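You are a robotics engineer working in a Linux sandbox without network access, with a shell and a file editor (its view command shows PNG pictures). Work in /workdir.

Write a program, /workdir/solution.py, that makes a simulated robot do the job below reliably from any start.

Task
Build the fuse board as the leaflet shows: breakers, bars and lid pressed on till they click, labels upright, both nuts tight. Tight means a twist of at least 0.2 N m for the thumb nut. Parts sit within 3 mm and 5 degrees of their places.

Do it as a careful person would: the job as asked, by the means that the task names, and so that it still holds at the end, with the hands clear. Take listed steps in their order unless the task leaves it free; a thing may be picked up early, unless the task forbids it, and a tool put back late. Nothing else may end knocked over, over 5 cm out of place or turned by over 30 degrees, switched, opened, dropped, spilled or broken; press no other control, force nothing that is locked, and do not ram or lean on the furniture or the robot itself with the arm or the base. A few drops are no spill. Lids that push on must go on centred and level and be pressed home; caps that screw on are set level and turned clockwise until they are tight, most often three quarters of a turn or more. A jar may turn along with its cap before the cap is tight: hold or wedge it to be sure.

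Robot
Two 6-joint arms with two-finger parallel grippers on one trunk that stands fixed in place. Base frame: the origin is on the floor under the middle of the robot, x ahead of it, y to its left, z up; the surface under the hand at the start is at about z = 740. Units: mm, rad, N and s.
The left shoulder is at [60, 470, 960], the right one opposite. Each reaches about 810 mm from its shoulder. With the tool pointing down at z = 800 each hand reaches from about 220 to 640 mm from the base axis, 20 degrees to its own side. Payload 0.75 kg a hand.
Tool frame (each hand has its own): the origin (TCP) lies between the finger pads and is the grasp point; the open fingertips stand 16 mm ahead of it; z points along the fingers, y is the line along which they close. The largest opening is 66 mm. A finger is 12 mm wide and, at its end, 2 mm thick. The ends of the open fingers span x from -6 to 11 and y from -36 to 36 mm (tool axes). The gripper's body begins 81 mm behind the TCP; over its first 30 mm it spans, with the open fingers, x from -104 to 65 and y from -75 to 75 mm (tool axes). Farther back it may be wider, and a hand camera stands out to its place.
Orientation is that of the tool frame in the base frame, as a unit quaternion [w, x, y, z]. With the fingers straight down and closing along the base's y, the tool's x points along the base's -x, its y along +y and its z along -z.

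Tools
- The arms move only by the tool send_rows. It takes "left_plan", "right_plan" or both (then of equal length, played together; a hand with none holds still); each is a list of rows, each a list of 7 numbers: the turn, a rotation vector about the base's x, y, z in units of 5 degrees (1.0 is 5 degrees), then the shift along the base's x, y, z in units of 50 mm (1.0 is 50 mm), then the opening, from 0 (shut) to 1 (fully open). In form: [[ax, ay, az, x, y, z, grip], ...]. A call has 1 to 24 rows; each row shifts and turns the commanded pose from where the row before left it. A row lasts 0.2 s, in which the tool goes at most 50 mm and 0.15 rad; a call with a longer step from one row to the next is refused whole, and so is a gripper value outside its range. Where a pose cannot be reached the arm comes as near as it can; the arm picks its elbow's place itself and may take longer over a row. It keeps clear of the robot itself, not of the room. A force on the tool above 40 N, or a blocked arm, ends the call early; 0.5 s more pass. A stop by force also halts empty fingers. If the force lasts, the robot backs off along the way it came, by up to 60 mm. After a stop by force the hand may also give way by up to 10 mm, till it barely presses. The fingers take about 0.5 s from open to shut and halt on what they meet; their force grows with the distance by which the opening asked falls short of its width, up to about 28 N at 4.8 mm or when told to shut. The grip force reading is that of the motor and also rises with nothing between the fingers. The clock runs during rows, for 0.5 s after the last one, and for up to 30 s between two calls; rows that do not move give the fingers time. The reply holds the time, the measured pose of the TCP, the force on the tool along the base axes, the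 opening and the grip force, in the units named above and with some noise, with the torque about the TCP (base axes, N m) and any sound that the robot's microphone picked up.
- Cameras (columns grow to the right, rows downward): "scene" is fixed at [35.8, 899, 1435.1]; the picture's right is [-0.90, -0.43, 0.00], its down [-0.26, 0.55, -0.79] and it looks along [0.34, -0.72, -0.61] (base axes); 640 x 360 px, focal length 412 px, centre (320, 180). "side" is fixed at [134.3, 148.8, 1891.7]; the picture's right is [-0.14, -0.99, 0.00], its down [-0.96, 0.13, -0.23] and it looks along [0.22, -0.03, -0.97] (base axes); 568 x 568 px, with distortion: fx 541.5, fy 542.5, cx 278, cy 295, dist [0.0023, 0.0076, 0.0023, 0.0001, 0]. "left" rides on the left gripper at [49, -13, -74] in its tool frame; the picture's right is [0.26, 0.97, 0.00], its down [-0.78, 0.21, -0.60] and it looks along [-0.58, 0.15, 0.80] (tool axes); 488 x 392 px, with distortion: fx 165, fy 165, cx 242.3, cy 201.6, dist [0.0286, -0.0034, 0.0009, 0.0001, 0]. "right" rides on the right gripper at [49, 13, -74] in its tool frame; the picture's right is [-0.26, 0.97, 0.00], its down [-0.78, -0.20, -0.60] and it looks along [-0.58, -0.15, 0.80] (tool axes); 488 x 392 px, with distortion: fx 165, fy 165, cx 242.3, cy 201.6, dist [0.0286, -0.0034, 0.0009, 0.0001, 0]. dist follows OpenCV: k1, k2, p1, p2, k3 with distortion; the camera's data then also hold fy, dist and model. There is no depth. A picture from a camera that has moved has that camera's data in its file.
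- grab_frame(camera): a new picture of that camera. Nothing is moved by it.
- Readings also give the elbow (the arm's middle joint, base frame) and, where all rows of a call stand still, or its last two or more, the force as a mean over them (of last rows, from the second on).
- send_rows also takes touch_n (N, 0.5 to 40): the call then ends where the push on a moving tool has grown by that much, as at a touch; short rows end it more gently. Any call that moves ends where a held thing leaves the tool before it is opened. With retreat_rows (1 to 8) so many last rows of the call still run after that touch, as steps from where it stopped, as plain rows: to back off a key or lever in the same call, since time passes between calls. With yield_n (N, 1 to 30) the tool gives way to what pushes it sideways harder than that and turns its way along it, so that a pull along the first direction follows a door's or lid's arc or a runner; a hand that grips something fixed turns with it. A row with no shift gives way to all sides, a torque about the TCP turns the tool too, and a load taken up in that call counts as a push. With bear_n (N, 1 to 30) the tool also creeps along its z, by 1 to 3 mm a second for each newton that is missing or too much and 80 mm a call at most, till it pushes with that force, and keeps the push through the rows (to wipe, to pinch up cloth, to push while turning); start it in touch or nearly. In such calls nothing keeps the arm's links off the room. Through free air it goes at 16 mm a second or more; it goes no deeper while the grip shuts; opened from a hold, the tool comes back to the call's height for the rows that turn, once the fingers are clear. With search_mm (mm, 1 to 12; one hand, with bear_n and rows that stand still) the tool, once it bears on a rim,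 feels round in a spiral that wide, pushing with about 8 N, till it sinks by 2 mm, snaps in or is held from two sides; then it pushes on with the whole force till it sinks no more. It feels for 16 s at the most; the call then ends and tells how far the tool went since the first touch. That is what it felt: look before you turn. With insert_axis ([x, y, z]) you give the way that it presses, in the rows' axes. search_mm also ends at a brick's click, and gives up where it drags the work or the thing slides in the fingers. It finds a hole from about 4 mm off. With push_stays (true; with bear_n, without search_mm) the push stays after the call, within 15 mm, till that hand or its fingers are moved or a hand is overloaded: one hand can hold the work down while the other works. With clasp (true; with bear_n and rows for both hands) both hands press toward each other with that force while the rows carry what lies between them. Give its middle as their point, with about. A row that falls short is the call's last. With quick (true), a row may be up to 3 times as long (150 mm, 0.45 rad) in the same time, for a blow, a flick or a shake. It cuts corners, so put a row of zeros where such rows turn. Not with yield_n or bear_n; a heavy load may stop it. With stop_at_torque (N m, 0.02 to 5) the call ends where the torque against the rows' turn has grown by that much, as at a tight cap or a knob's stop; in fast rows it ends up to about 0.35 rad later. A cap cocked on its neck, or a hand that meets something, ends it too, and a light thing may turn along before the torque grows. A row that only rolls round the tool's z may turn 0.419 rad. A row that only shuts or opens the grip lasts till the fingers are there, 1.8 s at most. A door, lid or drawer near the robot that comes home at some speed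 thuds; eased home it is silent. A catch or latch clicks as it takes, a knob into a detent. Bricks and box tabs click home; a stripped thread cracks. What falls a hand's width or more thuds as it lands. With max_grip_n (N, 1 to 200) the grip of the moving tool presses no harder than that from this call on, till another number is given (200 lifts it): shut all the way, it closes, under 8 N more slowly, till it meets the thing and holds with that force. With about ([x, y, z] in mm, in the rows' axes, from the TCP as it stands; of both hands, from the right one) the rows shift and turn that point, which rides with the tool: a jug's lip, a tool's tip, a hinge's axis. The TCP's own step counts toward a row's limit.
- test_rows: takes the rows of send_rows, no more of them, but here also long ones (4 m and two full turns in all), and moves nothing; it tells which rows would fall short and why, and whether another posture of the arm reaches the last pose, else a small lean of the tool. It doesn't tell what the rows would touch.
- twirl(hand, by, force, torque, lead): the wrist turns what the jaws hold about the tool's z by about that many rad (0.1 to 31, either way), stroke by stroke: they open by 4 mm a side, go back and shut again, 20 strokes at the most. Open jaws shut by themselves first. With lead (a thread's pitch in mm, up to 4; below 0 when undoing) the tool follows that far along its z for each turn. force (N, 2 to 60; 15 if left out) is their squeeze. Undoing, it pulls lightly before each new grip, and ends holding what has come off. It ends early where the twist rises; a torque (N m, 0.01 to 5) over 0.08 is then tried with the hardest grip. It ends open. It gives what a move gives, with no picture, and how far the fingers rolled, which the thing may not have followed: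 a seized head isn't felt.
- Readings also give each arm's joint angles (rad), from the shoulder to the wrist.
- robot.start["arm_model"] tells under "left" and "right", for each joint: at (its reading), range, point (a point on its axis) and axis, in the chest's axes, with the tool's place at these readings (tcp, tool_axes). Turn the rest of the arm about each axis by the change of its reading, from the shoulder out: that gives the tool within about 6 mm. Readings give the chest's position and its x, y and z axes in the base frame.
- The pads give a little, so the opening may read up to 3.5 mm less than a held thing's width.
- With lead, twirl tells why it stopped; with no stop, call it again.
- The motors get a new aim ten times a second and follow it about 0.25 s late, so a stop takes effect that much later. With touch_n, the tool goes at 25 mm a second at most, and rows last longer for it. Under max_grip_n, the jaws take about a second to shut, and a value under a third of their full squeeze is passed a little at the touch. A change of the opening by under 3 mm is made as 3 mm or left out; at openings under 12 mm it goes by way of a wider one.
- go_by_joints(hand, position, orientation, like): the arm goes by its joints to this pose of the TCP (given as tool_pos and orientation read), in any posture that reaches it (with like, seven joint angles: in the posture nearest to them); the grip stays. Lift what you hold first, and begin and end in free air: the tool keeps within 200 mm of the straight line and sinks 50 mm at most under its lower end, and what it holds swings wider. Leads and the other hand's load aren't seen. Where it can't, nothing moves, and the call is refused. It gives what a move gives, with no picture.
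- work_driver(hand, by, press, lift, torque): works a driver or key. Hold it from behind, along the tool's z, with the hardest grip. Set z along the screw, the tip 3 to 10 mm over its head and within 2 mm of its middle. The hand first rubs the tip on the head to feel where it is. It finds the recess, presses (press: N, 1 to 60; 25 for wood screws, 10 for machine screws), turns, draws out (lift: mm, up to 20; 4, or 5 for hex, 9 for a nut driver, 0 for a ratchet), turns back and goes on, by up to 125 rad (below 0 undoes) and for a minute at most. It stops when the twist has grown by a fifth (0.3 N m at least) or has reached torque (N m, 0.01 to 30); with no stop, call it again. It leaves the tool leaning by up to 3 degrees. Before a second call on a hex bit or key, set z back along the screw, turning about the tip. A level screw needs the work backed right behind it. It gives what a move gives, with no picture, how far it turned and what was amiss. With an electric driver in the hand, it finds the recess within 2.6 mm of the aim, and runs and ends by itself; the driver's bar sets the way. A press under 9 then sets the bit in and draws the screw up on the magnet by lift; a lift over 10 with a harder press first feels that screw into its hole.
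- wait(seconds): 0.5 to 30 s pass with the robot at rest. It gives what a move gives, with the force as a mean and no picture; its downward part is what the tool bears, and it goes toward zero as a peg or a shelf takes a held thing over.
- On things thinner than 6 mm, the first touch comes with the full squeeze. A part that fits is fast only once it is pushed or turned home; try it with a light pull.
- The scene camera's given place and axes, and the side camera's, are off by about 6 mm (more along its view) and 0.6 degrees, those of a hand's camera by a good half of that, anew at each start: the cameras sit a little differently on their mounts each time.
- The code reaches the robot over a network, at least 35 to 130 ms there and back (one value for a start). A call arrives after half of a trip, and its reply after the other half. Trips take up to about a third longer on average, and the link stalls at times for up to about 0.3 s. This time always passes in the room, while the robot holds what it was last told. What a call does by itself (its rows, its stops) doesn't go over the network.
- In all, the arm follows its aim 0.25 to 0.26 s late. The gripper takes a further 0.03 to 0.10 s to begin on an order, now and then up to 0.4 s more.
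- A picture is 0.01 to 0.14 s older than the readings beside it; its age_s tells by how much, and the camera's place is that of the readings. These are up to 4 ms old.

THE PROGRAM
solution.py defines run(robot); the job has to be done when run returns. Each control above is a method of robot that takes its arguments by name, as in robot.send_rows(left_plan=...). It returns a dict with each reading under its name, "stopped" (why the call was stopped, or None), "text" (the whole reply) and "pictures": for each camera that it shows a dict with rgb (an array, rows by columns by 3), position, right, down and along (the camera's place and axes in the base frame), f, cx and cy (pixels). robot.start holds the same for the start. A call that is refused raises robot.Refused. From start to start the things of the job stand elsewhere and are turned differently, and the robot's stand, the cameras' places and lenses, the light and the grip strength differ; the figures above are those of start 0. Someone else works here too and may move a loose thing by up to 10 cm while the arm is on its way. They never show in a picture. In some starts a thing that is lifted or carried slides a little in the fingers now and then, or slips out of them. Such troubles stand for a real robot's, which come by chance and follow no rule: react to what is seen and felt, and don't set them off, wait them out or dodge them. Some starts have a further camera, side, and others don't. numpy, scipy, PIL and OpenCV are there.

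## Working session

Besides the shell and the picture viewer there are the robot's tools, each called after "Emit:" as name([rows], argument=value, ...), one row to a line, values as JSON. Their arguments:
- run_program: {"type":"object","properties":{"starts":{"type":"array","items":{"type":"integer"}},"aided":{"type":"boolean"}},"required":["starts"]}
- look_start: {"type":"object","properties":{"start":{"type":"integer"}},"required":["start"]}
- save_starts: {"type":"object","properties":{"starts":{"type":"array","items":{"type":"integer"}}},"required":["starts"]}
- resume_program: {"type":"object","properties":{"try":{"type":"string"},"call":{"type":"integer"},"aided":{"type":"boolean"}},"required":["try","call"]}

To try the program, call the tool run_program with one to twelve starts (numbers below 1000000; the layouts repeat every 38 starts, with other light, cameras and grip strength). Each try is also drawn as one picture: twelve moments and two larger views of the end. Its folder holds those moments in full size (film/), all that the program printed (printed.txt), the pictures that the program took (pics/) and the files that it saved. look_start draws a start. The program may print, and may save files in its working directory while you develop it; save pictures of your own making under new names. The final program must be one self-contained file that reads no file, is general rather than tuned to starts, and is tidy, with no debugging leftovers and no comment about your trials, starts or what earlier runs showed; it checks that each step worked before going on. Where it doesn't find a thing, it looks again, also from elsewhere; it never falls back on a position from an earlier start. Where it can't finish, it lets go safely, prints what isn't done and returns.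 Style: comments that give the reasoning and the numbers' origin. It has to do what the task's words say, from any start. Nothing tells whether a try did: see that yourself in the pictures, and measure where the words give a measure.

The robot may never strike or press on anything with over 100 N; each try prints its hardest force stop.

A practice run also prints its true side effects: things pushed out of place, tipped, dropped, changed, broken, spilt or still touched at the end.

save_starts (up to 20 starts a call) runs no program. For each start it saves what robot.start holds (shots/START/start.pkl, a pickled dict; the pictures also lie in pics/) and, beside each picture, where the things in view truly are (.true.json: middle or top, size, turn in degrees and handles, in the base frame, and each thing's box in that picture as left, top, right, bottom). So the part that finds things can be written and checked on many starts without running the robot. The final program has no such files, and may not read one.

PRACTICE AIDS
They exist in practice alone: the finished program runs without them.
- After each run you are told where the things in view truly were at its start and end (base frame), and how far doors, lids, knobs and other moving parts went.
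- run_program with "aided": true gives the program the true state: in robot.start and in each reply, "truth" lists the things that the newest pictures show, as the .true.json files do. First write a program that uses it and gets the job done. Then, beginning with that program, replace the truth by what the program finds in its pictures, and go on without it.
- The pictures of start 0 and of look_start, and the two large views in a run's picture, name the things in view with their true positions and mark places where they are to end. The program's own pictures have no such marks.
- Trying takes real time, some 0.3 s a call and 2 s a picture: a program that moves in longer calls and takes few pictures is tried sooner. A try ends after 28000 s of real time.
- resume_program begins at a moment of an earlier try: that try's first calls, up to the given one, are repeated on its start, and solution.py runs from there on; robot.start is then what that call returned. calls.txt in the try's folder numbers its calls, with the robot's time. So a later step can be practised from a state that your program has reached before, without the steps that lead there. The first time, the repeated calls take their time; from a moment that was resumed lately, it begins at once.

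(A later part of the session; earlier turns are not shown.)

View /workdir/v/a.png

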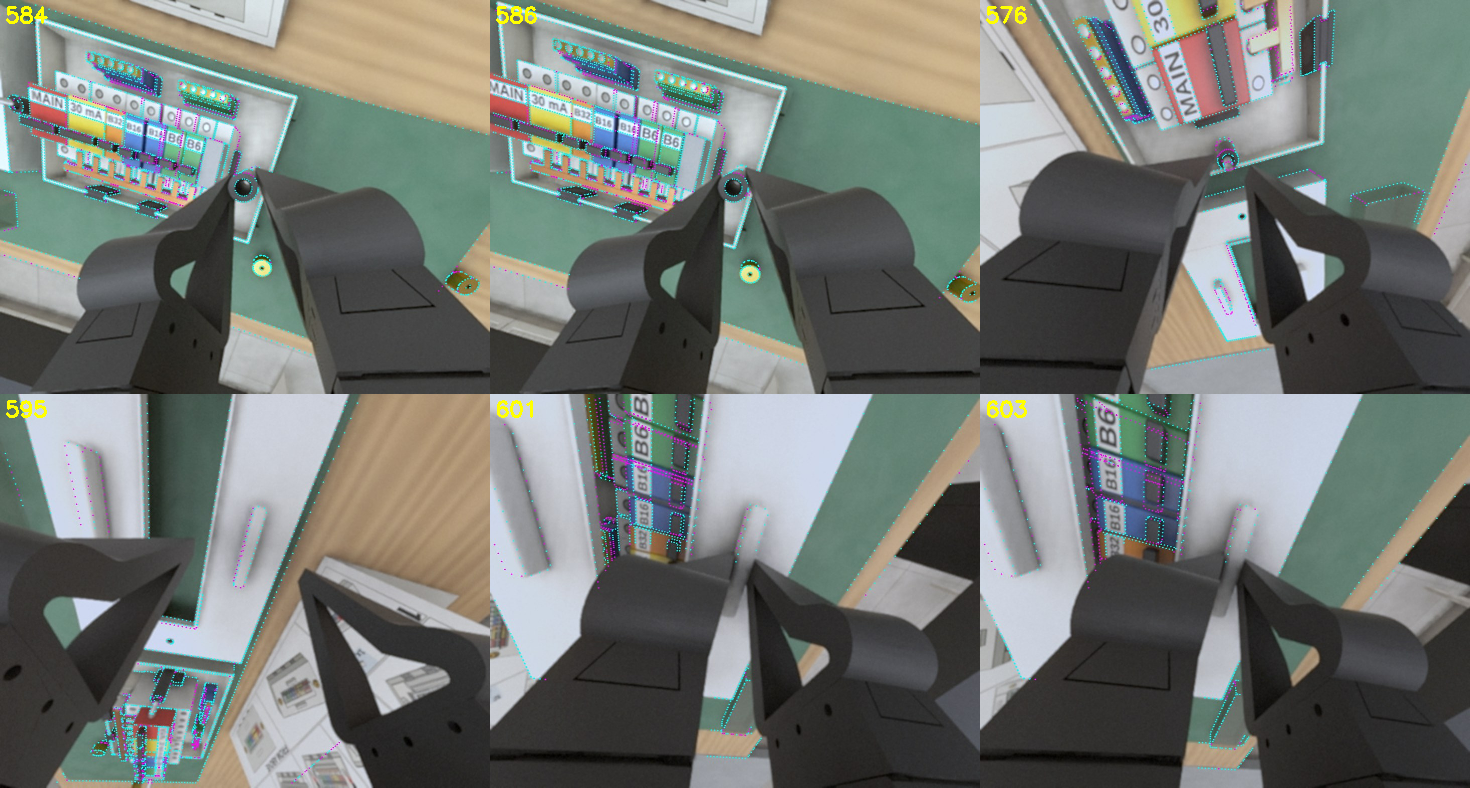

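```bash
cd /workdir; wc -l src/*; cat src/47_find.py
```

```text
    84 src/10_base.py
   118 src/20_shape.py
   128 src/25_parts.py
   286 src/30_sight.py
   133 src/35_belief.py
   119 src/40_arm.py
   186 src/45_scene.py
   316 src/47_find.py
    67 src/48_room.py
   207 src/50_motion.py
   241 src/60_plan.py
   774 src/70_job.py
  2659 total


# ---------------------------------------------------------------- finding the parts

# How far a paint's hue strays, as a share of its brightness. Metals mirror their surroundings.
STRAY = np.array([{'mat': .02, 'smoke': .03, 'wood': .04, 'white': .03, 'grey': .03, 'steel': .04, 'brass': .09,
                   'copper': .09}.get(name, .06) for name in PAINT], np.float32)
# The least and most brightness of a face that looks up and of one that doesn't, as shares of its paint's.
SHADES = np.log([[{'brass': (.4, 1.7), 'copper': (.55, 1.5), 'mat': (.55, 1.2), 'smoke': (.8, 1.15),
                   'black': (.4, 1.7)}.get(name, (.68, 1.3)) for name in PAINT],
                 [{'brass': (.3, 1.3), 'smoke': (.65, 1.05), 'black': (.25, 1.2)}.get(name, (.3, .95))
                  for name in PAINT]]).astype(np.float32)
# The lid lets the ground show through. Its colours over either, without and with the lamp's mirror image on it.
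LID_PAINTS = {'mat': (PAINT['smoke'], (150, 160, 163)), 'wood': ((127, 107, 88), (182, 172, 169))}
# The ways in which a part can rest on the flat, as turns from upright.
UPRIGHT, ON_SIDE, ON_BACK = [np.eye(3)], [rot(X * np.pi / 2), rot(X * -np.pi / 2)], [rot(X * np.pi)]
ON_END = [rot(Y * np.pi / 2), rot(Y * -np.pi / 2)]
# A comb that has tipped over rests on its spine's edge and the tips of its teeth.
ON_TEETH = [rot(Y * 54 * DEG)]
RESTS = {'grommet': UPRIGHT + ON_END[:1], 'neutral': UPRIGHT + ON_END[:1], 'earth': UPRIGHT + ON_END[:1],
         'sleeve': UPRIGHT + ON_SIDE[:1], 'nut': UPRIGHT, 'cover': UPRIGHT, 'lid': UPRIGHT,
         'comb': UPRIGHT + ON_END[1:] + ON_TEETH, **{kind: UPRIGHT + ON_SIDE for kind in MODULES}}
# And those that a part only comes to by a fall.
MISHAPS = {'grommet': ON_SIDE[:1], 'neutral': ON_SIDE[:1] + ON_BACK, 'earth': ON_SIDE[:1] + ON_BACK, 'sleeve': [],
           'nut': ON_SIDE[:1] + ON_BACK, 'cover': [], 'lid': [], 'comb': ON_BACK,
           **{kind: ON_END for kind in MODULES}}
# The paint by which each kind is first picked out.
TELLTALE = {'grommet': 'black', 'neutral': 'blue', 'earth': 'green', 'sleeve': 'black', 'nut': 'brass',
            'comb': 'copper', 'cover': 'white', 'lid': 'smoke', **{k: sort[1] for k, sort in MODULES.items()}}
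# Poses that look much like a part's true one: a module turned about, the comb off by a tooth, the lid off along.
HALF_TURN = pose(rot(Z * np.pi))
LOOK_ALIKES = {'comb': [pose(p=Y * y) for y in (-18, 18)], 'lid': [pose(p=Y * y) for y in (-10, 10)],
               **{kind: [HALF_TURN] for kind in MODULES if kind != 'blank'}}
# The large and plain come first, so that a small part isn't seen in a piece or a shadow of another.
TIERS = (['cover'], ['main', 'trip', 'orange', 'blue', 'green'], ['blank'], ['comb', 'neutral', 'earth'], ['nut'],
         ['grommet', 'sleeve'], ['lid'])
# A gain or loss in likelihood below this may come from a sliver at the edge of a picture.
CLEAR_GAIN = 100
# The doubt about a part that rests on level ground.
RESTING = spreads((3, 3, 0.3), (0.5, 0.5, 5))
# A true find mostly shows over 0.6 of its edges, a false one under 0.5. Less is put up with at last.
BARS = 0.6, 0.52, 0.4


def edge_share(part, agreement):
    """The share of a part's edges that was found. Those of the clear lid are faint, so it is given more."""
    share = agreement[1] / (agreement[0] + 10)
    return share / 2 + 0.35 if part.kind == 'lid' else share


class Relief:
    """The height of the table and of some things on it, on a grid of 1 mm that reaches from trunk to leaflet."""

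    def __init__(self, things):
        self.corner = np.array([-440, -640])
        self.map = np.full((760, 1320), MAT[2][0], np.float32)
        pieces = [place(thing.T, corners) for thing in things
                  for corners, solid in zip(thing.shape.corners, thing.shape.solid) if solid]
        for corners in sorted(pieces, key=lambda corners: corners[:, 2].max()):
            outline = cv2.convexHull(((corners[:, :2] - self.corner)[:, ::-1] * 16).astype(np.int32))
            cv2.fillConvexPoly(self.map, outline, corners[:, 2].max(), cv2.LINE_4, 4)

    def cells(self, points):
        return tuple(np.clip(points[..., k] - self.corner[k] + 0.5, 0, self.map.shape[k] - 1).astype(np.int32)
                     for k in (0, 1))

    def under(self, points):
        return self.map[self.cells(points)]

    def footing(self, shape, poses):
        """Points on a shape and the ground under them, 2 mm inward: a part may lie right beside a step."""
        points = place(poses, shape.skin)
        return points, self.under(points + 2 * unit((place(poses, shape.middle)[..., None, :] - points) * (1, 1, 0)))

    def level(self, shape, poses):
        return np.ptp(self.footing(shape, poses)[1], axis=-1) < 1

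    def settle(self, shape, rests, poses):
        """Poses let down till the shape touches. On level ground it also falls into the nearest way of resting."""
        ups = np.array(rests)[:, 2]
        up = np.einsum('kij,kj->ki', poses[:, :3, :3], ups[(poses[:, 2, :3] @ ups.T).argmax(1)])
        turn = unit(np.cross(up, Z)) * (np.arccos(np.clip(up[:, 2], -1, 1)) * self.level(shape, poses))[:, None]
        poses = nudged(poses @ pose(p=shape.middle), np.c_[0 * turn, turn]) @ pose(p=-shape.middle)
        points, ground = self.footing(shape, poses)
        return shifted(poses, Z * (ground - points[..., 2]).max(-1)[:, None])


def pixel_worth(depth):
    """A close view tells more than a far one, but far less than its many pixels would have it."""
    return np.minimum(depth / 250, 1) ** 1.5


class Evidence:
    """For every second pixel of a view: the log likelihood of each paint, on a face that looks up or not."""

    def __init__(self, view):
        self.view, self.layers = view, {}
        grid = np.stack(np.meshgrid(np.arange(0, view.width, 2), np.arange(0, view.height, 2)), -1)
        self.columns, self.slopes = grid.shape[1], view.slopes(grid)
        self.pixels = view.image[::2, ::2].reshape(-1, 3)
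        self.burnt = (view.raw[::2, ::2].max(2) > 245).ravel()
        self.likely = np.stack([self.likelihood(paint, k) for k, paint in enumerate(RGB)], 1)
        # What lies beyond the known things may have any colour. So may a nut's side, where it mirrors the ground.
        self.likely[:, COLOUR['none']] = -1
        self.likely[:, COLOUR['mirror']] = np.maximum(self.likely[:, COLOUR['brass']], [[-2], [-1]])
        self.lid_over = {COLOUR[ground]: np.maximum(*(self.likelihood(np.float32(paint), COLOUR['smoke']) - k / 2
                                                      for k, paint in enumerate(paints)))
                         for ground, paints in LID_PAINTS.items()}

    def likelihood(self, paint, k):
        along, bright = self.pixels @ unit(paint), norm(self.pixels, axis=1)
        stray = (STRAY[k] + 0.1 * self.burnt).astype(np.float32)
        hue = (bright ** 2 - along ** 2) / (2.5 + stray * bright) ** 2
        shade = np.log((along + 1) / norm(paint))
        low, high = SHADES[:, k, :1], SHADES[:, k, 1:]
        beyond = (np.maximum(low - shade, 0) + np.maximum(shade - high, 0)) / 0.15
        # A paint that strays further claims each colour less. A few pixels fit nothing: glints, print, edges.
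        return np.log(np.exp(-0.5 * (hue + beyond ** 2)) * (0.04 / stray) + 0.04)

    def layer(self, thing, T):
        """The pixels that a thing covers at a pose in the camera's frame, with its depth and paint at each."""
        depth, who, colour, normal = trace([(thing, T)], self.slopes)
        hit = np.flatnonzero(who == 0)
        return hit, depth[hit], colour[hit] + len(RGB) * (normal[hit] @ self.view.T[2, :3] < 0.7)

    def explain(self, things):
        """Notes the depth of the known things and how well their paints fit, pixel by pixel."""
        count = len(self.slopes)
        self.depth, paint = np.full(count, np.inf, np.float32), np.zeros(count, int)
        for thing, T in self.view.cast_of(things):
            if thing not in self.layers or np.abs(self.layers[thing][0] - T).max() > 0.002:
                self.layers[thing] = T, *self.layer(thing, T)
            _, hit, depth, paints = self.layers[thing]
            nearer = depth < self.depth[hit]
            self.depth[hit[nearer]], paint[hit[nearer]] = depth[nearer], paints[nearer]
        self.likely[:, COLOUR['smoke']] = np.where(paint == COLOUR['none'], -1, np.where(
            paint == COLOUR['wood'], self.lid_over[COLOUR['wood']], self.lid_over[COLOUR['mat']]))
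        self.fits = self.likely.reshape(-1, count)[paint, np.arange(count)]

    def judge(self, thing):
        """How much better the picture is explained with a part than without, and the area that it shows; then
        both for its telltale paint alone."""
        hit, depth, paints = self.layer(thing, inv(self.view.T) @ thing.T)
        worth = 4 * pixel_worth(depth) * (depth < self.depth[hit] + 1)
        better = worth * (self.likely.reshape(-1, len(self.fits))[paints, hit] - self.fits[hit])
        telling = paints % len(RGB) == COLOUR[TELLTALE[thing.kind]]
        return better.sum(), worth.sum(), better @ telling, worth @ telling

    def weigh(self, shape, poses):
        """The same for a shape at many poses, roughly: from the spots on its faces."""
        T = (inv(self.view.T) @ poses).astype(np.float32)
        gain, shown = np.zeros((2, len(T)))
        middle = place(T, shape.middle)
        reach = shape.radius * self.view.f[0] / np.maximum(middle[:, 2], 1)
        some = np.flatnonzero((middle[:, 2] > 10) & self.view.shows(self.view.pixels(middle), -1.5 * reach))
        T, turns = T[some], T[some, :3, :3].swapaxes(1, 2)
        spots = shape.spots.astype(np.float32) @ turns + T[:, None, :3, 3]
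        slant = -dot(shape.facing.astype(np.float32) @ turns, spots)
        which, spot = np.nonzero((slant > 0) & (spots[..., 2] > 10))
        spots, slant = spots[which, spot], slant[which, spot]
        pixels = self.view.pixels(spots)
        inside = self.view.shows(pixels, 1.5)
        u, v = (pixels / 2 + 0.5).astype(int).T * inside
        index = v * self.columns + u
        area = (shape.areas[spot] * slant * self.view.f[0] ** 2 / spots[:, 2] ** 3
                * (inside & (spots[:, 2] < self.depth[index] + 3)))
        aside = (poses[some, 2, :3] @ shape.facing.T)[which, spot] < 0.7
        better = self.likely[aside.astype(int), shape.tints[spot], index] - self.fits[index]
        worth = area * pixel_worth(spots[:, 2])
        gain[some], shown[some] = np.bincount(which, worth * better, len(T)), np.bincount(which, worth, len(T))
        return gain, shown

    def seeds(self, colour, count):
        """Rays through pixels that this paint fits better than the known things do, and where they meet those."""
        better = self.likely[:, COLOUR[colour]].max(0) - self.fits
        better = cv2.erode(better.reshape(-1, self.columns), np.ones((2, 2))).ravel()
        some = np.flatnonzero((better > 1) & np.isfinite(self.depth) & (self.depth > 95))
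        some = dice.permutation(some)[:count]
        rays = np.c_[self.slopes[some], np.ones(len(some))] @ self.view.T[:3, :3].T
        return rays, self.view.T[2, 3] + rays[:, 2] * self.depth[some]


class Search:
    """Seeks parts in some views by their paint, among the things that are known."""

    def __init__(self, scene, evidence, fallen=False):
        self.scene, self.evidence, self.relief = scene, evidence, Relief(scene.built)
        self.rests = {kind: RESTS[kind] + MISHAPS[kind] * fallen for kind in RESTS}

    def explain(self, things):
        for e in self.evidence:
            e.explain([*things, self.scene.leaflet])

    def weigh(self, kind, poses):
        return sum(np.array(e.weigh(SHAPES[kind], poses)) for e in self.evidence)

    def judge(self, thing):
        return sum(np.array(e.judge(thing)) for e in self.evidence)

    def trials(self, kind, count):
        """Resting poses that put a spot of the kind's telltale paint on a pixel of that paint."""
        shape, poses = SHAPES[kind], [np.zeros((0, 4, 4))]
        marks = shape.spots[shape.tints == COLOUR[TELLTALE[kind]]]
        for e in self.evidence:
            rays, grounds = e.seeds(TELLTALE[kind], count)
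            if not len(rays):
                continue
            rays, grounds = (np.repeat(a, min(count // len(a), 30), 0) for a in (rays, grounds))
            R = spin(2, dice.uniform(0, 7, len(rays))) @ dice.choice(self.rests[kind], len(rays))
            T = pose(R, Z * (np.clip(grounds, -8, 80) - (R @ shape.hull.T)[:, 2].min(1))[:, None])
            mark, eye = place(T, dice.choice(marks, len(rays))[:, None])[:, 0], e.view.T[:3, 3]
            poses.append(shifted(T, eye + rays * ((mark[:, 2] - eye[2]) / rays[:, 2])[:, None] - mark))
        poses = np.vstack(poses)
        x, y, _ = place(poses, shape.middle).T
        return poses[(x > TABLE[0][0] - 10) & (x < 240) & (y > TABLE[1][0]) & (y < TABLE[1][1])]

    def polish(self, kind, poses):
        """The resting pose near the given ones that explains the pictures best."""
        shape, rests = SHAPES[kind], self.rests[kind]
        centre, back = pose(p=shape.middle), pose(p=-shape.middle)

        def settle(middles):
            return self.relief.settle(shape, rests, middles @ back) @ centre

        def score(middles):
            # Of two poses that fit alike, the one that tips less is the likelier.
            gain, shown = self.weigh(kind, middles @ back)
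            tipped = np.arccos(np.clip(middles[:, 2, :3] @ np.array(rests)[:, 2].T, -1, 1)).min(1)
            return gain - shown * (0.15 * tipped + 3 * np.maximum(tipped - 0.6, 0))

        tip, step = min(10, 300 / shape.radius), 3 + shape.radius / 15
        middles = climb(score, settle(poses @ centre), spreads((step, step, 0), (tip, tip, 14)), 3, 10, 14, settle)
        return climb(score, middles[:30], spreads((2.5, 2.5, 0), (tip, tip, 5)), 4, 5, 20, settle)[0] @ back

    def offers(self, kind, places):
        """Poses for a part of this kind at so many likely places."""
        shape, found = SHAPES[kind], []
        poses = self.trials(kind, 2000 // (len(self.evidence) + 1) + 400)
        if len(poses):
            poses = poses[np.argsort(-self.weigh(kind, poses)[0])]
        for _ in range(places):
            if not len(poses):
                break
            near = norm(place(poses - poses[0], shape.middle), axis=1) < max(0.55 * shape.radius, 24)
            # Each way of resting is tried by itself, or the first to fit well would crowd out a better one.
            rest = (poses[:, 2, :3] @ np.array(self.rests[kind])[:, 2].T).argmax(1)
            found += [Thing(kind, self.polish(kind, poses[near & (rest == k)][:40])) for k in np.unique(rest[near])]
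            poses = poses[~near]
        return found

    def mark(self, thing):
        """How good a find is, or zero if it is none. A clean fit counts for more than a wide one."""
        gain, shown, telling, painted = self.judge(thing)
        if gain < max(0.5 * shown, CLEAR_GAIN) or telling < 0.3 * painted or self.overlaps(thing.shape, thing.T):
            return 0
        return gain * np.sqrt(gain / shown)

    def overlaps(self, shape, T):
        """Whether a shape at T would reach deep into another thing, or lie under one."""
        core = place(T, shape.middle + 0.6 * (shape.spots - shape.middle))
        above = place(T, shape.middle) + np.outer(np.arange(0, 40, 2), Z)
        return any((thing.shape.outside(place(inv(thing.T), points)) < 0).mean() > most
                   for thing in self.scene.things + [self.scene.leaflet] for points, most in ((core, 0.15), (above, 0)))

    def likeliest(self, part):
        """A part's pose, or a look-alike of it if that fits the paints better; the edges fit both."""
        poses = [part.T] + [part.T @ slip for slip in LOOK_ALIKES.get(part.kind, [])]
        return max(poses, key=lambda T: self.judge(Thing(part.kind, T))[0])

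    def fit(self, part, T):
        """Puts a part at a rough pose and makes that exact by its edges. Returns the share of them that is there."""
        belief, level = self.scene.belief, self.relief.level(part.shape, T)
        part.local, part.parent = T, self.scene.bench
        for _ in range(3):
            belief.admit(part, RESTING if level else spreads(3, 8))
            edges = belief.fit([e.view for e in self.evidence], self.scene.things, [part], 8, 4)
            T, part.local = part.local, self.likeliest(part)
            if np.allclose(T, part.local):
                break
        belief.loosen(part, spreads((1, 1, 0.2), (0.3, 0.3, 2)) if level else spreads(2, 3))
        return edge_share(part, sum(e.agreement(part) for e in edges))

    def take(self, part, poses, least):
        """Puts a part at the one of some rough poses that fits best, if well enough. Tells whether it did."""
        belief, found = self.scene.belief, []
        before = belief.memory()
        for T in poses:
            belief.recall(before)
            found.append((self.fit(part, T), belief.memory()))
        share, after = max(found, key=lambda entry: entry[0])
        belief.recall(after if share >= least else before)
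        if share < least:
            part.local = None
        return share >= least

    def tumbled(self, nut):
        """All the ways in which a nut may rest where it is."""
        R = np.vstack([UPRIGHT, ON_BACK, spin(2, np.arange(0, 360, 20) * DEG) @ ON_SIDE[0]])
        return self.relief.settle(nut.shape, self.rests['nut'], pose(R, place(nut.T, WHEEL) - R @ WHEEL))

    def find(self, parts, bars=BARS):
        """Places those of the lost parts that the pictures show."""
        for kinds, least in itertools.product(TIERS, bars):
            waiting = [part for part in parts if part.kind in kinds and part.local is None]
            if not waiting:
                continue
            self.explain(self.scene.things)
            offers = []
            for kind in sorted({part.kind for part in waiting}):
                offers += self.offers(kind, 1 + sum(TELLTALE[part.kind] == TELLTALE[kind] for part in waiting))
            for mark, offer in sorted(((self.mark(o), o) for o in offers), key=lambda entry: -entry[0]):
                part = next((part for part in waiting if part.kind == offer.kind and part.local is None), None)
                # The board has paint and edges of all sorts, so a find on it has to fit better.
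                bar = least + 0.12 * (self.relief.under(offer.middle) > 1)
                if part and mark and self.mark(offer) > 0.5 * mark and self.take(part, [offer.T], bar):
                    self.explain(self.scene.things)
```

```bash
cd /workdir; sed -n 1,420p src/70_job.py
```

```text
# ---------------------------------------------------------------- the job

# By kind, in mm over the seat: where it is lined up; for each rim on its way, where it can catch on it and below
# which it is past it; and where the fingers must have room to let it go. Then whether it clicks.
Fit = collections.namedtuple('Fit', 'over rims loose clicks')
FITS = {'grommet': Fit(45, [(23, 16)], 2, False), 'comb': Fit(42, [(8.3, 6)], 6, True),
        'sleeve': Fit(75, [(53, 49)], 2, False), 'cover': Fit(45, [(13, 6.5)], 2, False),
        'nut': Fit(35, [(10.6, 9.6)], 8, False), 'lid': Fit(36, [(5.1, 8)], 2, True),
        **{kind: Fit(34, [(8.8, 6.5)], 3, True) for kind in ('neutral', 'earth')},
        **{kind: Fit(85, [(33.3, 28), (7.4, 7.4)], 2, True) for kind in MODULES}}
# A module passes its first rim this far aside, clear of its neighbour and of the comb's trough.
MODULE_ASIDE = np.array([2, -3, 0])
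# Breakers click at about 20 N, the bars, the comb and the lid at 25 N. Friction in the joints takes a third off
# these pushes, and the robot stops by itself at 40 N.
PUSHES = 12, 20, 28, 36, 44, 52
# Shut on nothing, the jaws read less than this; the thinnest hold is 7 mm.
EMPTY = 3
# The nuts' thread: its pitch in mm, and the turns from where a nut stands on its end till it is tight.
PITCH, NUT_TURNS = 1.2, 6.1
# At full stretch the arms are too weak to click a bar in. They are strong enough if the housing is no further
# ahead than this, and either in front of the robot's middle or at least so far to one side.
NEAR_X, NEAR_Y = 530, 100
# The places on the mat at which the first pictures are aimed, then those for a further search.
SURVEY = ([('right', x, y) for x, y in ((0, -400), (-200, -400), (-200, -180), (-40, -200))]
          + [('left', x, y) for x, y in ((-70, 60), (-200, 70), (-200, 330), (0, 330))])
BEAT = np.array([(x, y, 0) for x in (-220, -70, 80) for y in (-400, -250, -90, 70, 230, 390)], float)


def way_out(T):
    """As near to straight up as the open fingers can go without brushing what is between them."""
    return unit(Z - T[:3, 1] * T[2, 1])


def groove_shade(view, grommet):
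    """How bright the middle of a grommet's top is beside its flanges: 1.05 or more, but 0.85 in the groove that
    only its underside has."""
    strips = np.array([[(x, y, 22.4) for y in range(-8, 9)] for x in (-4.2, 0, 4.2)])
    left, middle, right = view.read(view.project(place(grommet.T, strips))).mean(2)
    return np.median(2 * (middle + 0.5) / (left + right + 1))


def goes_hard(nut):
    """Three signs will do once a nut has had its turns. Before that, the joints' friction may feign some."""
    return nut.signs >= (3 if nut.turns > NUT_TURNS + 0.12 else 15)


def misfit(part, seat):
    """How far a part is from its seat: across and upward in mm, and in degrees."""
    shift = part.middle - place(seat.T, part.shape.middle)
    return norm(shift[:2]), shift[2], norm(gap(nearest_alike(part.kind, part.T, seat.T), seat.T)[3:]) / DEG


class Job:
    def __init__(self, robot):
        self.robot, self.scene = robot, Scene(robot.start)
        self.belief, self.housing = self.scene.belief, self.scene.housing
        self.arms = {name: Arm(robot, self.scene, name) for name in self.scene.hands}
        self.parked, self.in_hand, self.chances = set(), None, 0

    @property
    def sky(self):
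        """The room for long moves: above all that may stand on the table."""
        return Room(self.scene.hazards + [Thing('clutter', np.eye(4))])

    @property
    def clicked(self):
        """Whether a click was heard since this step began."""
        return any(arm.clicks for arm in self.arms.values())

    # ------------------------------------------------------------ moving about

    def park(self, arm):
        if arm.name not in self.parked:
            arm.travel(self.scene.base.T @ pose(DOWN, (300, -450 * arm.tool.side, 1030)), self.sky, OPEN)
            self.parked.add(arm.name)

    def use(self, name):
        """An arm to work with, once the other is out of its way."""
        self.park(self.arms['left' if name == 'right' else 'right'])
        self.parked.discard(name)
        return self.arms[name]

    # ------------------------------------------------------------ looking

    def view_from(self, point, sight, charge, name=None):
        """Takes a hand, the named one if it can, to where a point lies at sight in its frame. Returns its arm."""
        planner = Planner(self.scene)
        wanted = [other == name if name else other not in self.parked for other in planner.names]
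        name, T = planner.pointing(point, sight, OPEN, charge - np.c_[wanted] * (20 if name else 2))
        arm = self.use(name)
        arm.travel(T, self.sky, OPEN)
        return arm

    def view_of(self, point, heading, name=None):
        """A view from 180 mm above, with the camera facing about that way."""
        return self.view_from(point, Z * 180, 3 * ATTITUDES[:, :2, 0] @ (np.cos(heading), np.sin(heading)), name)

    def view_aslant(self, point, name=None):
        """A close view between the open fingers, about 50 degrees off the vertical."""
        sight = np.array([-35, 0, 55])
        return self.view_from(point, sight, 25 * np.abs(ATTITUDES[:, 2] @ unit(sight) + 0.65), name)

    def survey(self):
        scene, shots, evidence = self.scene, [], []
        for name, arm in self.arms.items():
            scene.see(arm.hand, self.robot.start['pictures'][name])
            arm.sync()
        for name, x, y in SURVEY:
            arm = self.view_of(np.array([x, y, 0]), 0, name)
            picture = self.robot.grab_frame(camera=arm.name)['pictures'][arm.name]
            scene.see(arm.hand, picture)
            shots.append((arm.hand, arm.tool.q, picture))
        # The first pictures are fitted once more with all that the later ones taught about the arms.
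        for hand, q, picture in shots:
            hand.tool.q = q
            view = scene.see(hand, picture).view
            view.freeze()
            evidence.append(Evidence(view))
        for arm in self.arms.values():
            arm.note(arm.reply)
        scene.surveyed = True
        Search(scene, evidence).find(scene.parts)
        self.seek(scene.parts, np.array([80, -330, 0]), 3, evidence)

    def seek(self, parts, near, views, evidence=()):
        """Looks for lost parts from ever new places, beginning near a point."""
        evidence, near = list(evidence), np.zeros(3) if near is None else near * (1, 1, 0)
        places = [near, near] + 2 * list(BEAT[np.argsort(norm(BEAT - near, axis=1))])
        for k, point in enumerate(places[:views]):
            if all(part.local is not None for part in parts):
                return
            try:
                view = self.view_of(point, 2.4 * k + dice.normal(0, 0.3)).look().view
            except Trouble:
                continue
            view.freeze()
            evidence.append(Evidence(view))
            if len(evidence) > 1:
                Search(self.scene, evidence[-4:], fallen=True).find(self.scene.lost)

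    def retrieve(self, part):
        """Seeks a lost part where it was last seen, then where it may have been taken for another, then all over."""
        self.seek([part], part.last, 2)
        for other in self.scene.loose:
            if part.local is None and other.local is not None and TELLTALE[other.kind] == TELLTALE[part.kind]:
                with contextlib.suppress(Trouble):
                    self.revisit(other)
                self.seek([other], other.last, 2)
        self.seek([part], part.last, 2 + 2 * len(BEAT))

    def search(self, view, unknown):
        """A search in one view for some parts, with all other things in their places."""
        search = Search(self.scene, [Evidence(view)], fallen=True)
        search.explain([thing for thing in self.scene.things if thing not in unknown])
        return search

    def look(self, arm):
        """Takes a picture. Parts that are lost, or have gone from their places, are sought in it."""
        edges = arm.look()
        doubtful = [part for part in self.scene.loose if part is not self.in_hand
                    and edges.agreement(part)[1] < 0.25 * edges.agreement(part)[0] - 5]
        if doubtful or self.scene.lost:
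            search = self.search(edges.view, doubtful)
            for part in doubtful:
                if search.judge(part)[0] < -CLEAR_GAIN:
                    part.lose()
            search.find(self.scene.lost, (0.55,))
        return edges

    def confirm(self, part, edges, *guesses):
        """Seeks a part in a picture: where it is thought to be, then at some other poses, then all over."""
        search = self.search(edges.view, [part])
        if part.local is None:
            return search.find([part])
        T, before = part.T, self.belief.memory()
        share, (gain, area, _, _) = edge_share(part, edges.agreement(part)), search.judge(part)
        plausible = gain > 0 and (search.likeliest(part) == T).all()
        # A nut's paint tells little of how it lies, and its round outline fits half of its edges any way up.
        if part.kind == 'nut' and share < 0.75 and gain > -CLEAR_GAIN:
            if search.take(part, [T, *guesses, *search.tumbled(part)], 0.55):
                return
            self.belief.recall(before)
        if plausible and share > 0.5:
            return
        # With its paint there but few of its edges, it stays where it is unless it fits clearly better elsewhere.
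        least = share + 0.08 if plausible and gain > 0.25 * area and share > 0.25 else 0
        part.lose()
        if not any(search.judge(Thing(part.kind, guess))[0] > 0 and search.take(part, [guess], max(least, 0.45))
                   for guess in (T, *guesses)):
            search.find([part], sorted({max(bar, least) for bar in BARS}, reverse=True))
        if least and part.local is None:
            self.belief.recall(before)

    def revisit(self, part):
        """Goes to look at a part. Tells whether it is where it was thought to be."""
        T = part.T
        self.belief.loosen(part, spreads(2, 3))
        self.confirm(part, self.look(self.view_of(part.middle, dice.uniform(0, 7))))
        return part.local is not None and norm(gap(T, nearest_alike(part.kind, part.T, T)) / spreads(4, 8)) < 1

    def check_hold(self, arm):
        """Looks how the part now lies in the fingers. That it has slid far is believed only if it fits clearly better."""
        part, belief = arm.hand.held, self.belief
        if arm.hand.opening < EMPTY:
            raise Trouble(f'the {part.kind} is no longer in the hand')
        belief.loosen(part, spreads((0.7, 0.2, 0.7), (0.6, 1.2, 0.6)), PADS)
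        edges = self.look(arm)
        (shown, matched), before = edges.agreement(part), belief.memory()
        if matched < 0.6 * shown:
            belief.loosen(part, spreads((5, 1.5, 5), (3, 9, 3)), PADS)
            belief.seek(edges.view, self.scene.things, [part], 0.8)
            shown, again = belief.fit([edges.view], self.scene.things, [part])[0].agreement(part)
            if again < max(1.5 * matched + 5, 0.45 * shown):
                belief.recall(before)
        return edges.view

    def touched(self, arm):
        """A push bends the arm in ways that its readings don't tell. The mat can slide, and the housing on it."""
        self.belief.loosen(arm.tool, np.repeat([0, 0.003], 6))
        self.belief.loosen(self.scene.base, spreads((0.4, 0.4, 0), (0, 0, 0.04)))
        self.belief.loosen(self.housing, spreads((0.3, 0.3, 0), (0, 0, 0.1)))

    # ------------------------------------------------------------ picking and placing

    def grip(self, arm, thing, grasp, width, room):
        """Comes down from above to a grasp on a thing, which is so wide there, and shuts the jaws."""
        T = thing.T @ grasp
        # The spare room is shared between the fingers' insides and outsides, where the thing's own teeth may be.
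        extras = (0, 2, 4, 7, 10)[:1 + room.leeway(T[None], np.array([min(width + PLAY, OPEN)]))[0]]
        extra = max(e for e in extras if not e or clear_of(thing.shape, grasp[None], width + PLAY + 2 * e)[0])
        opening, height = width + PLAY + extra, (arm.tool.T - T)[:3, 3] @ way_out(T)
        arm.line(shifted(T, way_out(T) * 0.75 * height), speed=10, opening=opening)
        arm.settle(T)
        blocked = norm(gap(arm.tool.T, T)[:3]) > 4.5
        if not blocked:
            arm.jaws(0)
        # The pads give by up to 3.5 mm.
        if blocked or not -5 < arm.hand.opening - width < 3:
            self.withdraw(arm, opening, room)
            raise Trouble('the fingers missed their hold')

    def withdraw(self, arm, opening, room):
        arm.jaws(opening)
        arm.line(arm.above(arm.tool.T, room, HOVER, way_out(arm.tool.T)), speed=16)

    def pick(self, leg):
        arm, part = self.use(leg.hand), leg.part
        part.local = leg.start
        # Unless this leg works, another grasp is liked better next time.
        part.failed.append((leg.hand, leg.grasp))
        T = part.T @ leg.grasp
        arm.travel(arm.above(T, Planner(self.scene, part).room, HOVER, way_out(T)), self.sky, OPEN)
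        self.belief.loosen(part, spreads((2, 2, 0), (0, 0, 3)))
        self.confirm(part, self.look(arm))
        if part.local is not None:
            part.local = nearest_alike(part.kind, part.T, leg.start)
        if part.local is None or (np.abs(gap(T, part.T @ leg.grasp)) > spreads(10, 12)).any():
            raise Trouble(f'the {part.kind} is not where it was')
        room = Planner(self.scene, part).room
        self.grip(arm, part, leg.grasp, leg.width, room)
        # The jaws bring the part to their middle and square to the pads; along them it stays as it lay.
        planned, axis = leg.grasp @ pose(p=PADS), leg.grasp[:3, 1]
        shift, turn = gap(planned, inv(part.T) @ arm.tool.T @ pose(p=PADS)).reshape(2, 3)
        part.local = pose(p=PADS) @ inv(nudged(planned, np.r_[shift - axis * (axis @ shift), axis * (axis @ turn)]))
        part.parent, arm.hand.held = arm.tool, part
        self.belief.admit(part, spreads((0.8, 0.4, 0.8), (0.6, 1, 0.6)), PADS)
        return arm, room

    def release(self, arm, room, spare):
        part = arm.hand.held
        with contextlib.suppress(Stop):
            arm.press(arm.tool.T, 0, rows=2, rest=0)
        part.local, part.parent, arm.hand.held = part.T, self.scene.bench, None
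        self.belief.admit(part, spreads(1.5, 3))
        self.withdraw(arm, arm.hand.opening + spare, room)

    def put(self, arm, spot, room):
        part = arm.hand.held
        arm.travel(arm.above(spot @ inv(part.local), room, 25), self.sky)
        self.check_hold(arm)
        if Planner(self.scene, part).room.headroom(place(spot, part.shape.skin), 0, 0) < -3:
            raise Trouble(f'the place for the {part.kind} is taken')
        arm.line(*shifted(spot, np.outer((15, -1.5), Z)) @ inv(part.local), speed=9, touch=True)
        if part.middle[2] - place(spot, part.shape.middle)[2] > 5:
            raise Trouble(f'something is under the {part.kind}')
        self.release(arm, room, PLAY + 4)
        part.local = room.settle(part.shape, SET_DOWN.get(part.kind, UPRIGHT), part.T[None])[0]
        self.belief.admit(part, RESTING)

    def carry(self, leg):
        """Takes a part to another place on the mat."""
        before, self.in_hand = self.in_hand, leg.part
        try:
            arm, room = self.pick(leg)
            self.put(arm, leg.goal, room)
            leg.part.failed.pop()
        finally:
            self.in_hand = before

    def set_aside(self, parts, point):
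        """Takes the first of some parts that can be moved away from a point. Tells whether there was one."""
        for part in parts:
            try:
                leg = Planner(self.scene, part).leg_aside(point)
            except Trouble:
                continue
            self.carry(leg)
            return True
        return False

    def recover(self):
        """Frees the hands: a part that has fallen counts as lost, one that is still held is put down.
        If it has turned in the fingers, they may have room only when it is let go a little above the mat."""
        for h, arm in enumerate(self.arms.values()):
            for height in (0, 0, 4, 8, 12):
                part = arm.hand.held
                if part is None or self.clicked:
                    break
                with contextlib.suppress(Trouble):
                    arm.jaws(0)
                    if arm.hand.opening < EMPTY:
                        part.lose()
                        arm.hand.held = None
                        break
                    planner, so_far = Planner(self.scene, part), np.where(np.arange(2) == h, 0, np.inf)[:, None]
                    grasp, width = inv(part.local)[None], np.array([arm.hand.opening])
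                    self.put(arm, planner.any_spot(grasp, width, so_far, part.middle, height)[2], planner.room)
            self.let_go(arm)

    def let_go(self, arm):
        """Lowers a part that could not be put down properly onto whatever is under it, and opens the hand."""
        part = arm.hand.held
        if part:
            room = Planner(self.scene, part).room
            height = room.headroom(place(part.T, part.shape.skin), 0, 0)
            with contextlib.suppress(Trouble):
                arm.line(shifted(arm.tool.T, -Z * max(height, 0)), speed=9, touch=True)
            with contextlib.suppress(Trouble):
                self.release(arm, room, PLAY + 2)

    def make_room(self, part, seat):
        """Moves a loose part that keeps the fingers from this one or from its seat, or else just the nearest."""
        if not self.revisit(part):
            raise Trouble(f'the {part.kind} is not where it was')
        planner, fit = Planner(self.scene, part), FITS[part.kind]
        seats = shifted(seat.T, Z * fit.loose) @ ways_round(part.kind)
        poses, rise = (planner.starts(), HOVER) if planner.can_hold(seats, fit.over) else (seats, fit.over)
        point, freeing = place(poses[0], part.shape.middle), []
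        others = sorted((other for other in self.scene.loose if other is not part),
                        key=lambda other: other.shape.outside(place(inv(other.T), point)[None])[0])[:5]
        for other in others:
            T, other.local = other.local, None
            freeing += [other] * int(Planner(self.scene, part).can_hold(poses, rise))
            other.local = T
        if not self.set_aside(freeing + others * (poses is not seats), point):
            raise Trouble(f'no hand can bring the {part.kind} to its seat')

    # ------------------------------------------------------------ sliding the mat

    def way_to(self, goal):
        """The level shift that takes the mat's origin to a place given in the base frame."""
        return place(self.scene.base.T, goal) * (1, 1, 0)

    def drag(self, arm, handle, grasp, goal):
        """Drags the mat by a thing on it, with a look after each step. The soft joints have to be led by a pull,
        which grows till the mat follows, at 15 to 20 N. A push downward keeps the housing between its stops."""
        base, way, pull = self.scene.base, unit(self.way_to(goal)), 8
        # The housing has about 3 mm of play between its stops.
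        self.belief.loosen(self.housing, spreads((2, 2, 0), (0, 0, 0.3)))
        for _ in range(24):
            left, start = self.way_to(goal), arm.tool.T
            if left @ way < 8 or norm(left) < 14 or pull > 40:
                return
            step = unit(left) * min(norm(left), 15)
            try:
                arm.line(shifted(handle.T @ grasp, step), speed=5, force=unit(step) * pull - Z * 9, touch=True)
            finally:
                moved = (arm.tool.T - start)[:3, 3] * (1, 1, 0)
                base.local = shifted(base.local, -moved)
                self.belief.loosen(base, spreads((0.3, 0.3, 0), (0, 0, 0.05)) * (norm(moved) + 3), handle.middle)
                self.touched(arm)
                arm.look()
            pull += 4 * ((left - self.way_to(goal)) @ unit(step) < 0.5 * norm(step))

    def slide(self, handle, goal):
        """Takes hold of a thing that is fast on the mat, and slides the mat; what is beside it stays behind.
        Tells whether a hand could set about it."""
        scene, planner = self.scene, Planner(self.scene)
        cost, name, grasp, width = Planner(scene, handle).haul(self.way_to(goal))
        if not np.isfinite(cost):
            return False
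        arm, T = self.use(name), handle.T @ grasp
        arm.travel(arm.above(T, planner.room, HOVER, way_out(T)), self.sky, OPEN)
        self.look(arm)
        self.grip(arm, handle, grasp, width, planner.room)
        staying = [scene.table, scene.leaflet] + scene.beside_mat
        for thing in staying:
            thing.fix_to(scene.base)
        try:
            self.drag(arm, handle, grasp, goal)
            arm.press(arm.tool.T, 0, rest=0)
        finally:
            for thing in staying:
                thing.fix_to(scene.bench)
            self.withdraw(arm, width + PLAY + 2, Planner(scene).room)
        self.belief.loosen(self.housing, spreads((1, 1, 0), (0, 0, 0.4)))
        self.look(arm)
        for part in staying[2:]:
            if part.local is not None:
                self.revisit(part)
        return True

    def move_mat(self, handle, goal):
        """Brings the mat to within 20 mm of a place. What it could push off the table's edge is first put on it."""
        scene, sought = self.scene, []
        for _ in range(16):
            if norm(self.way_to(goal)) < 20:
                return
```

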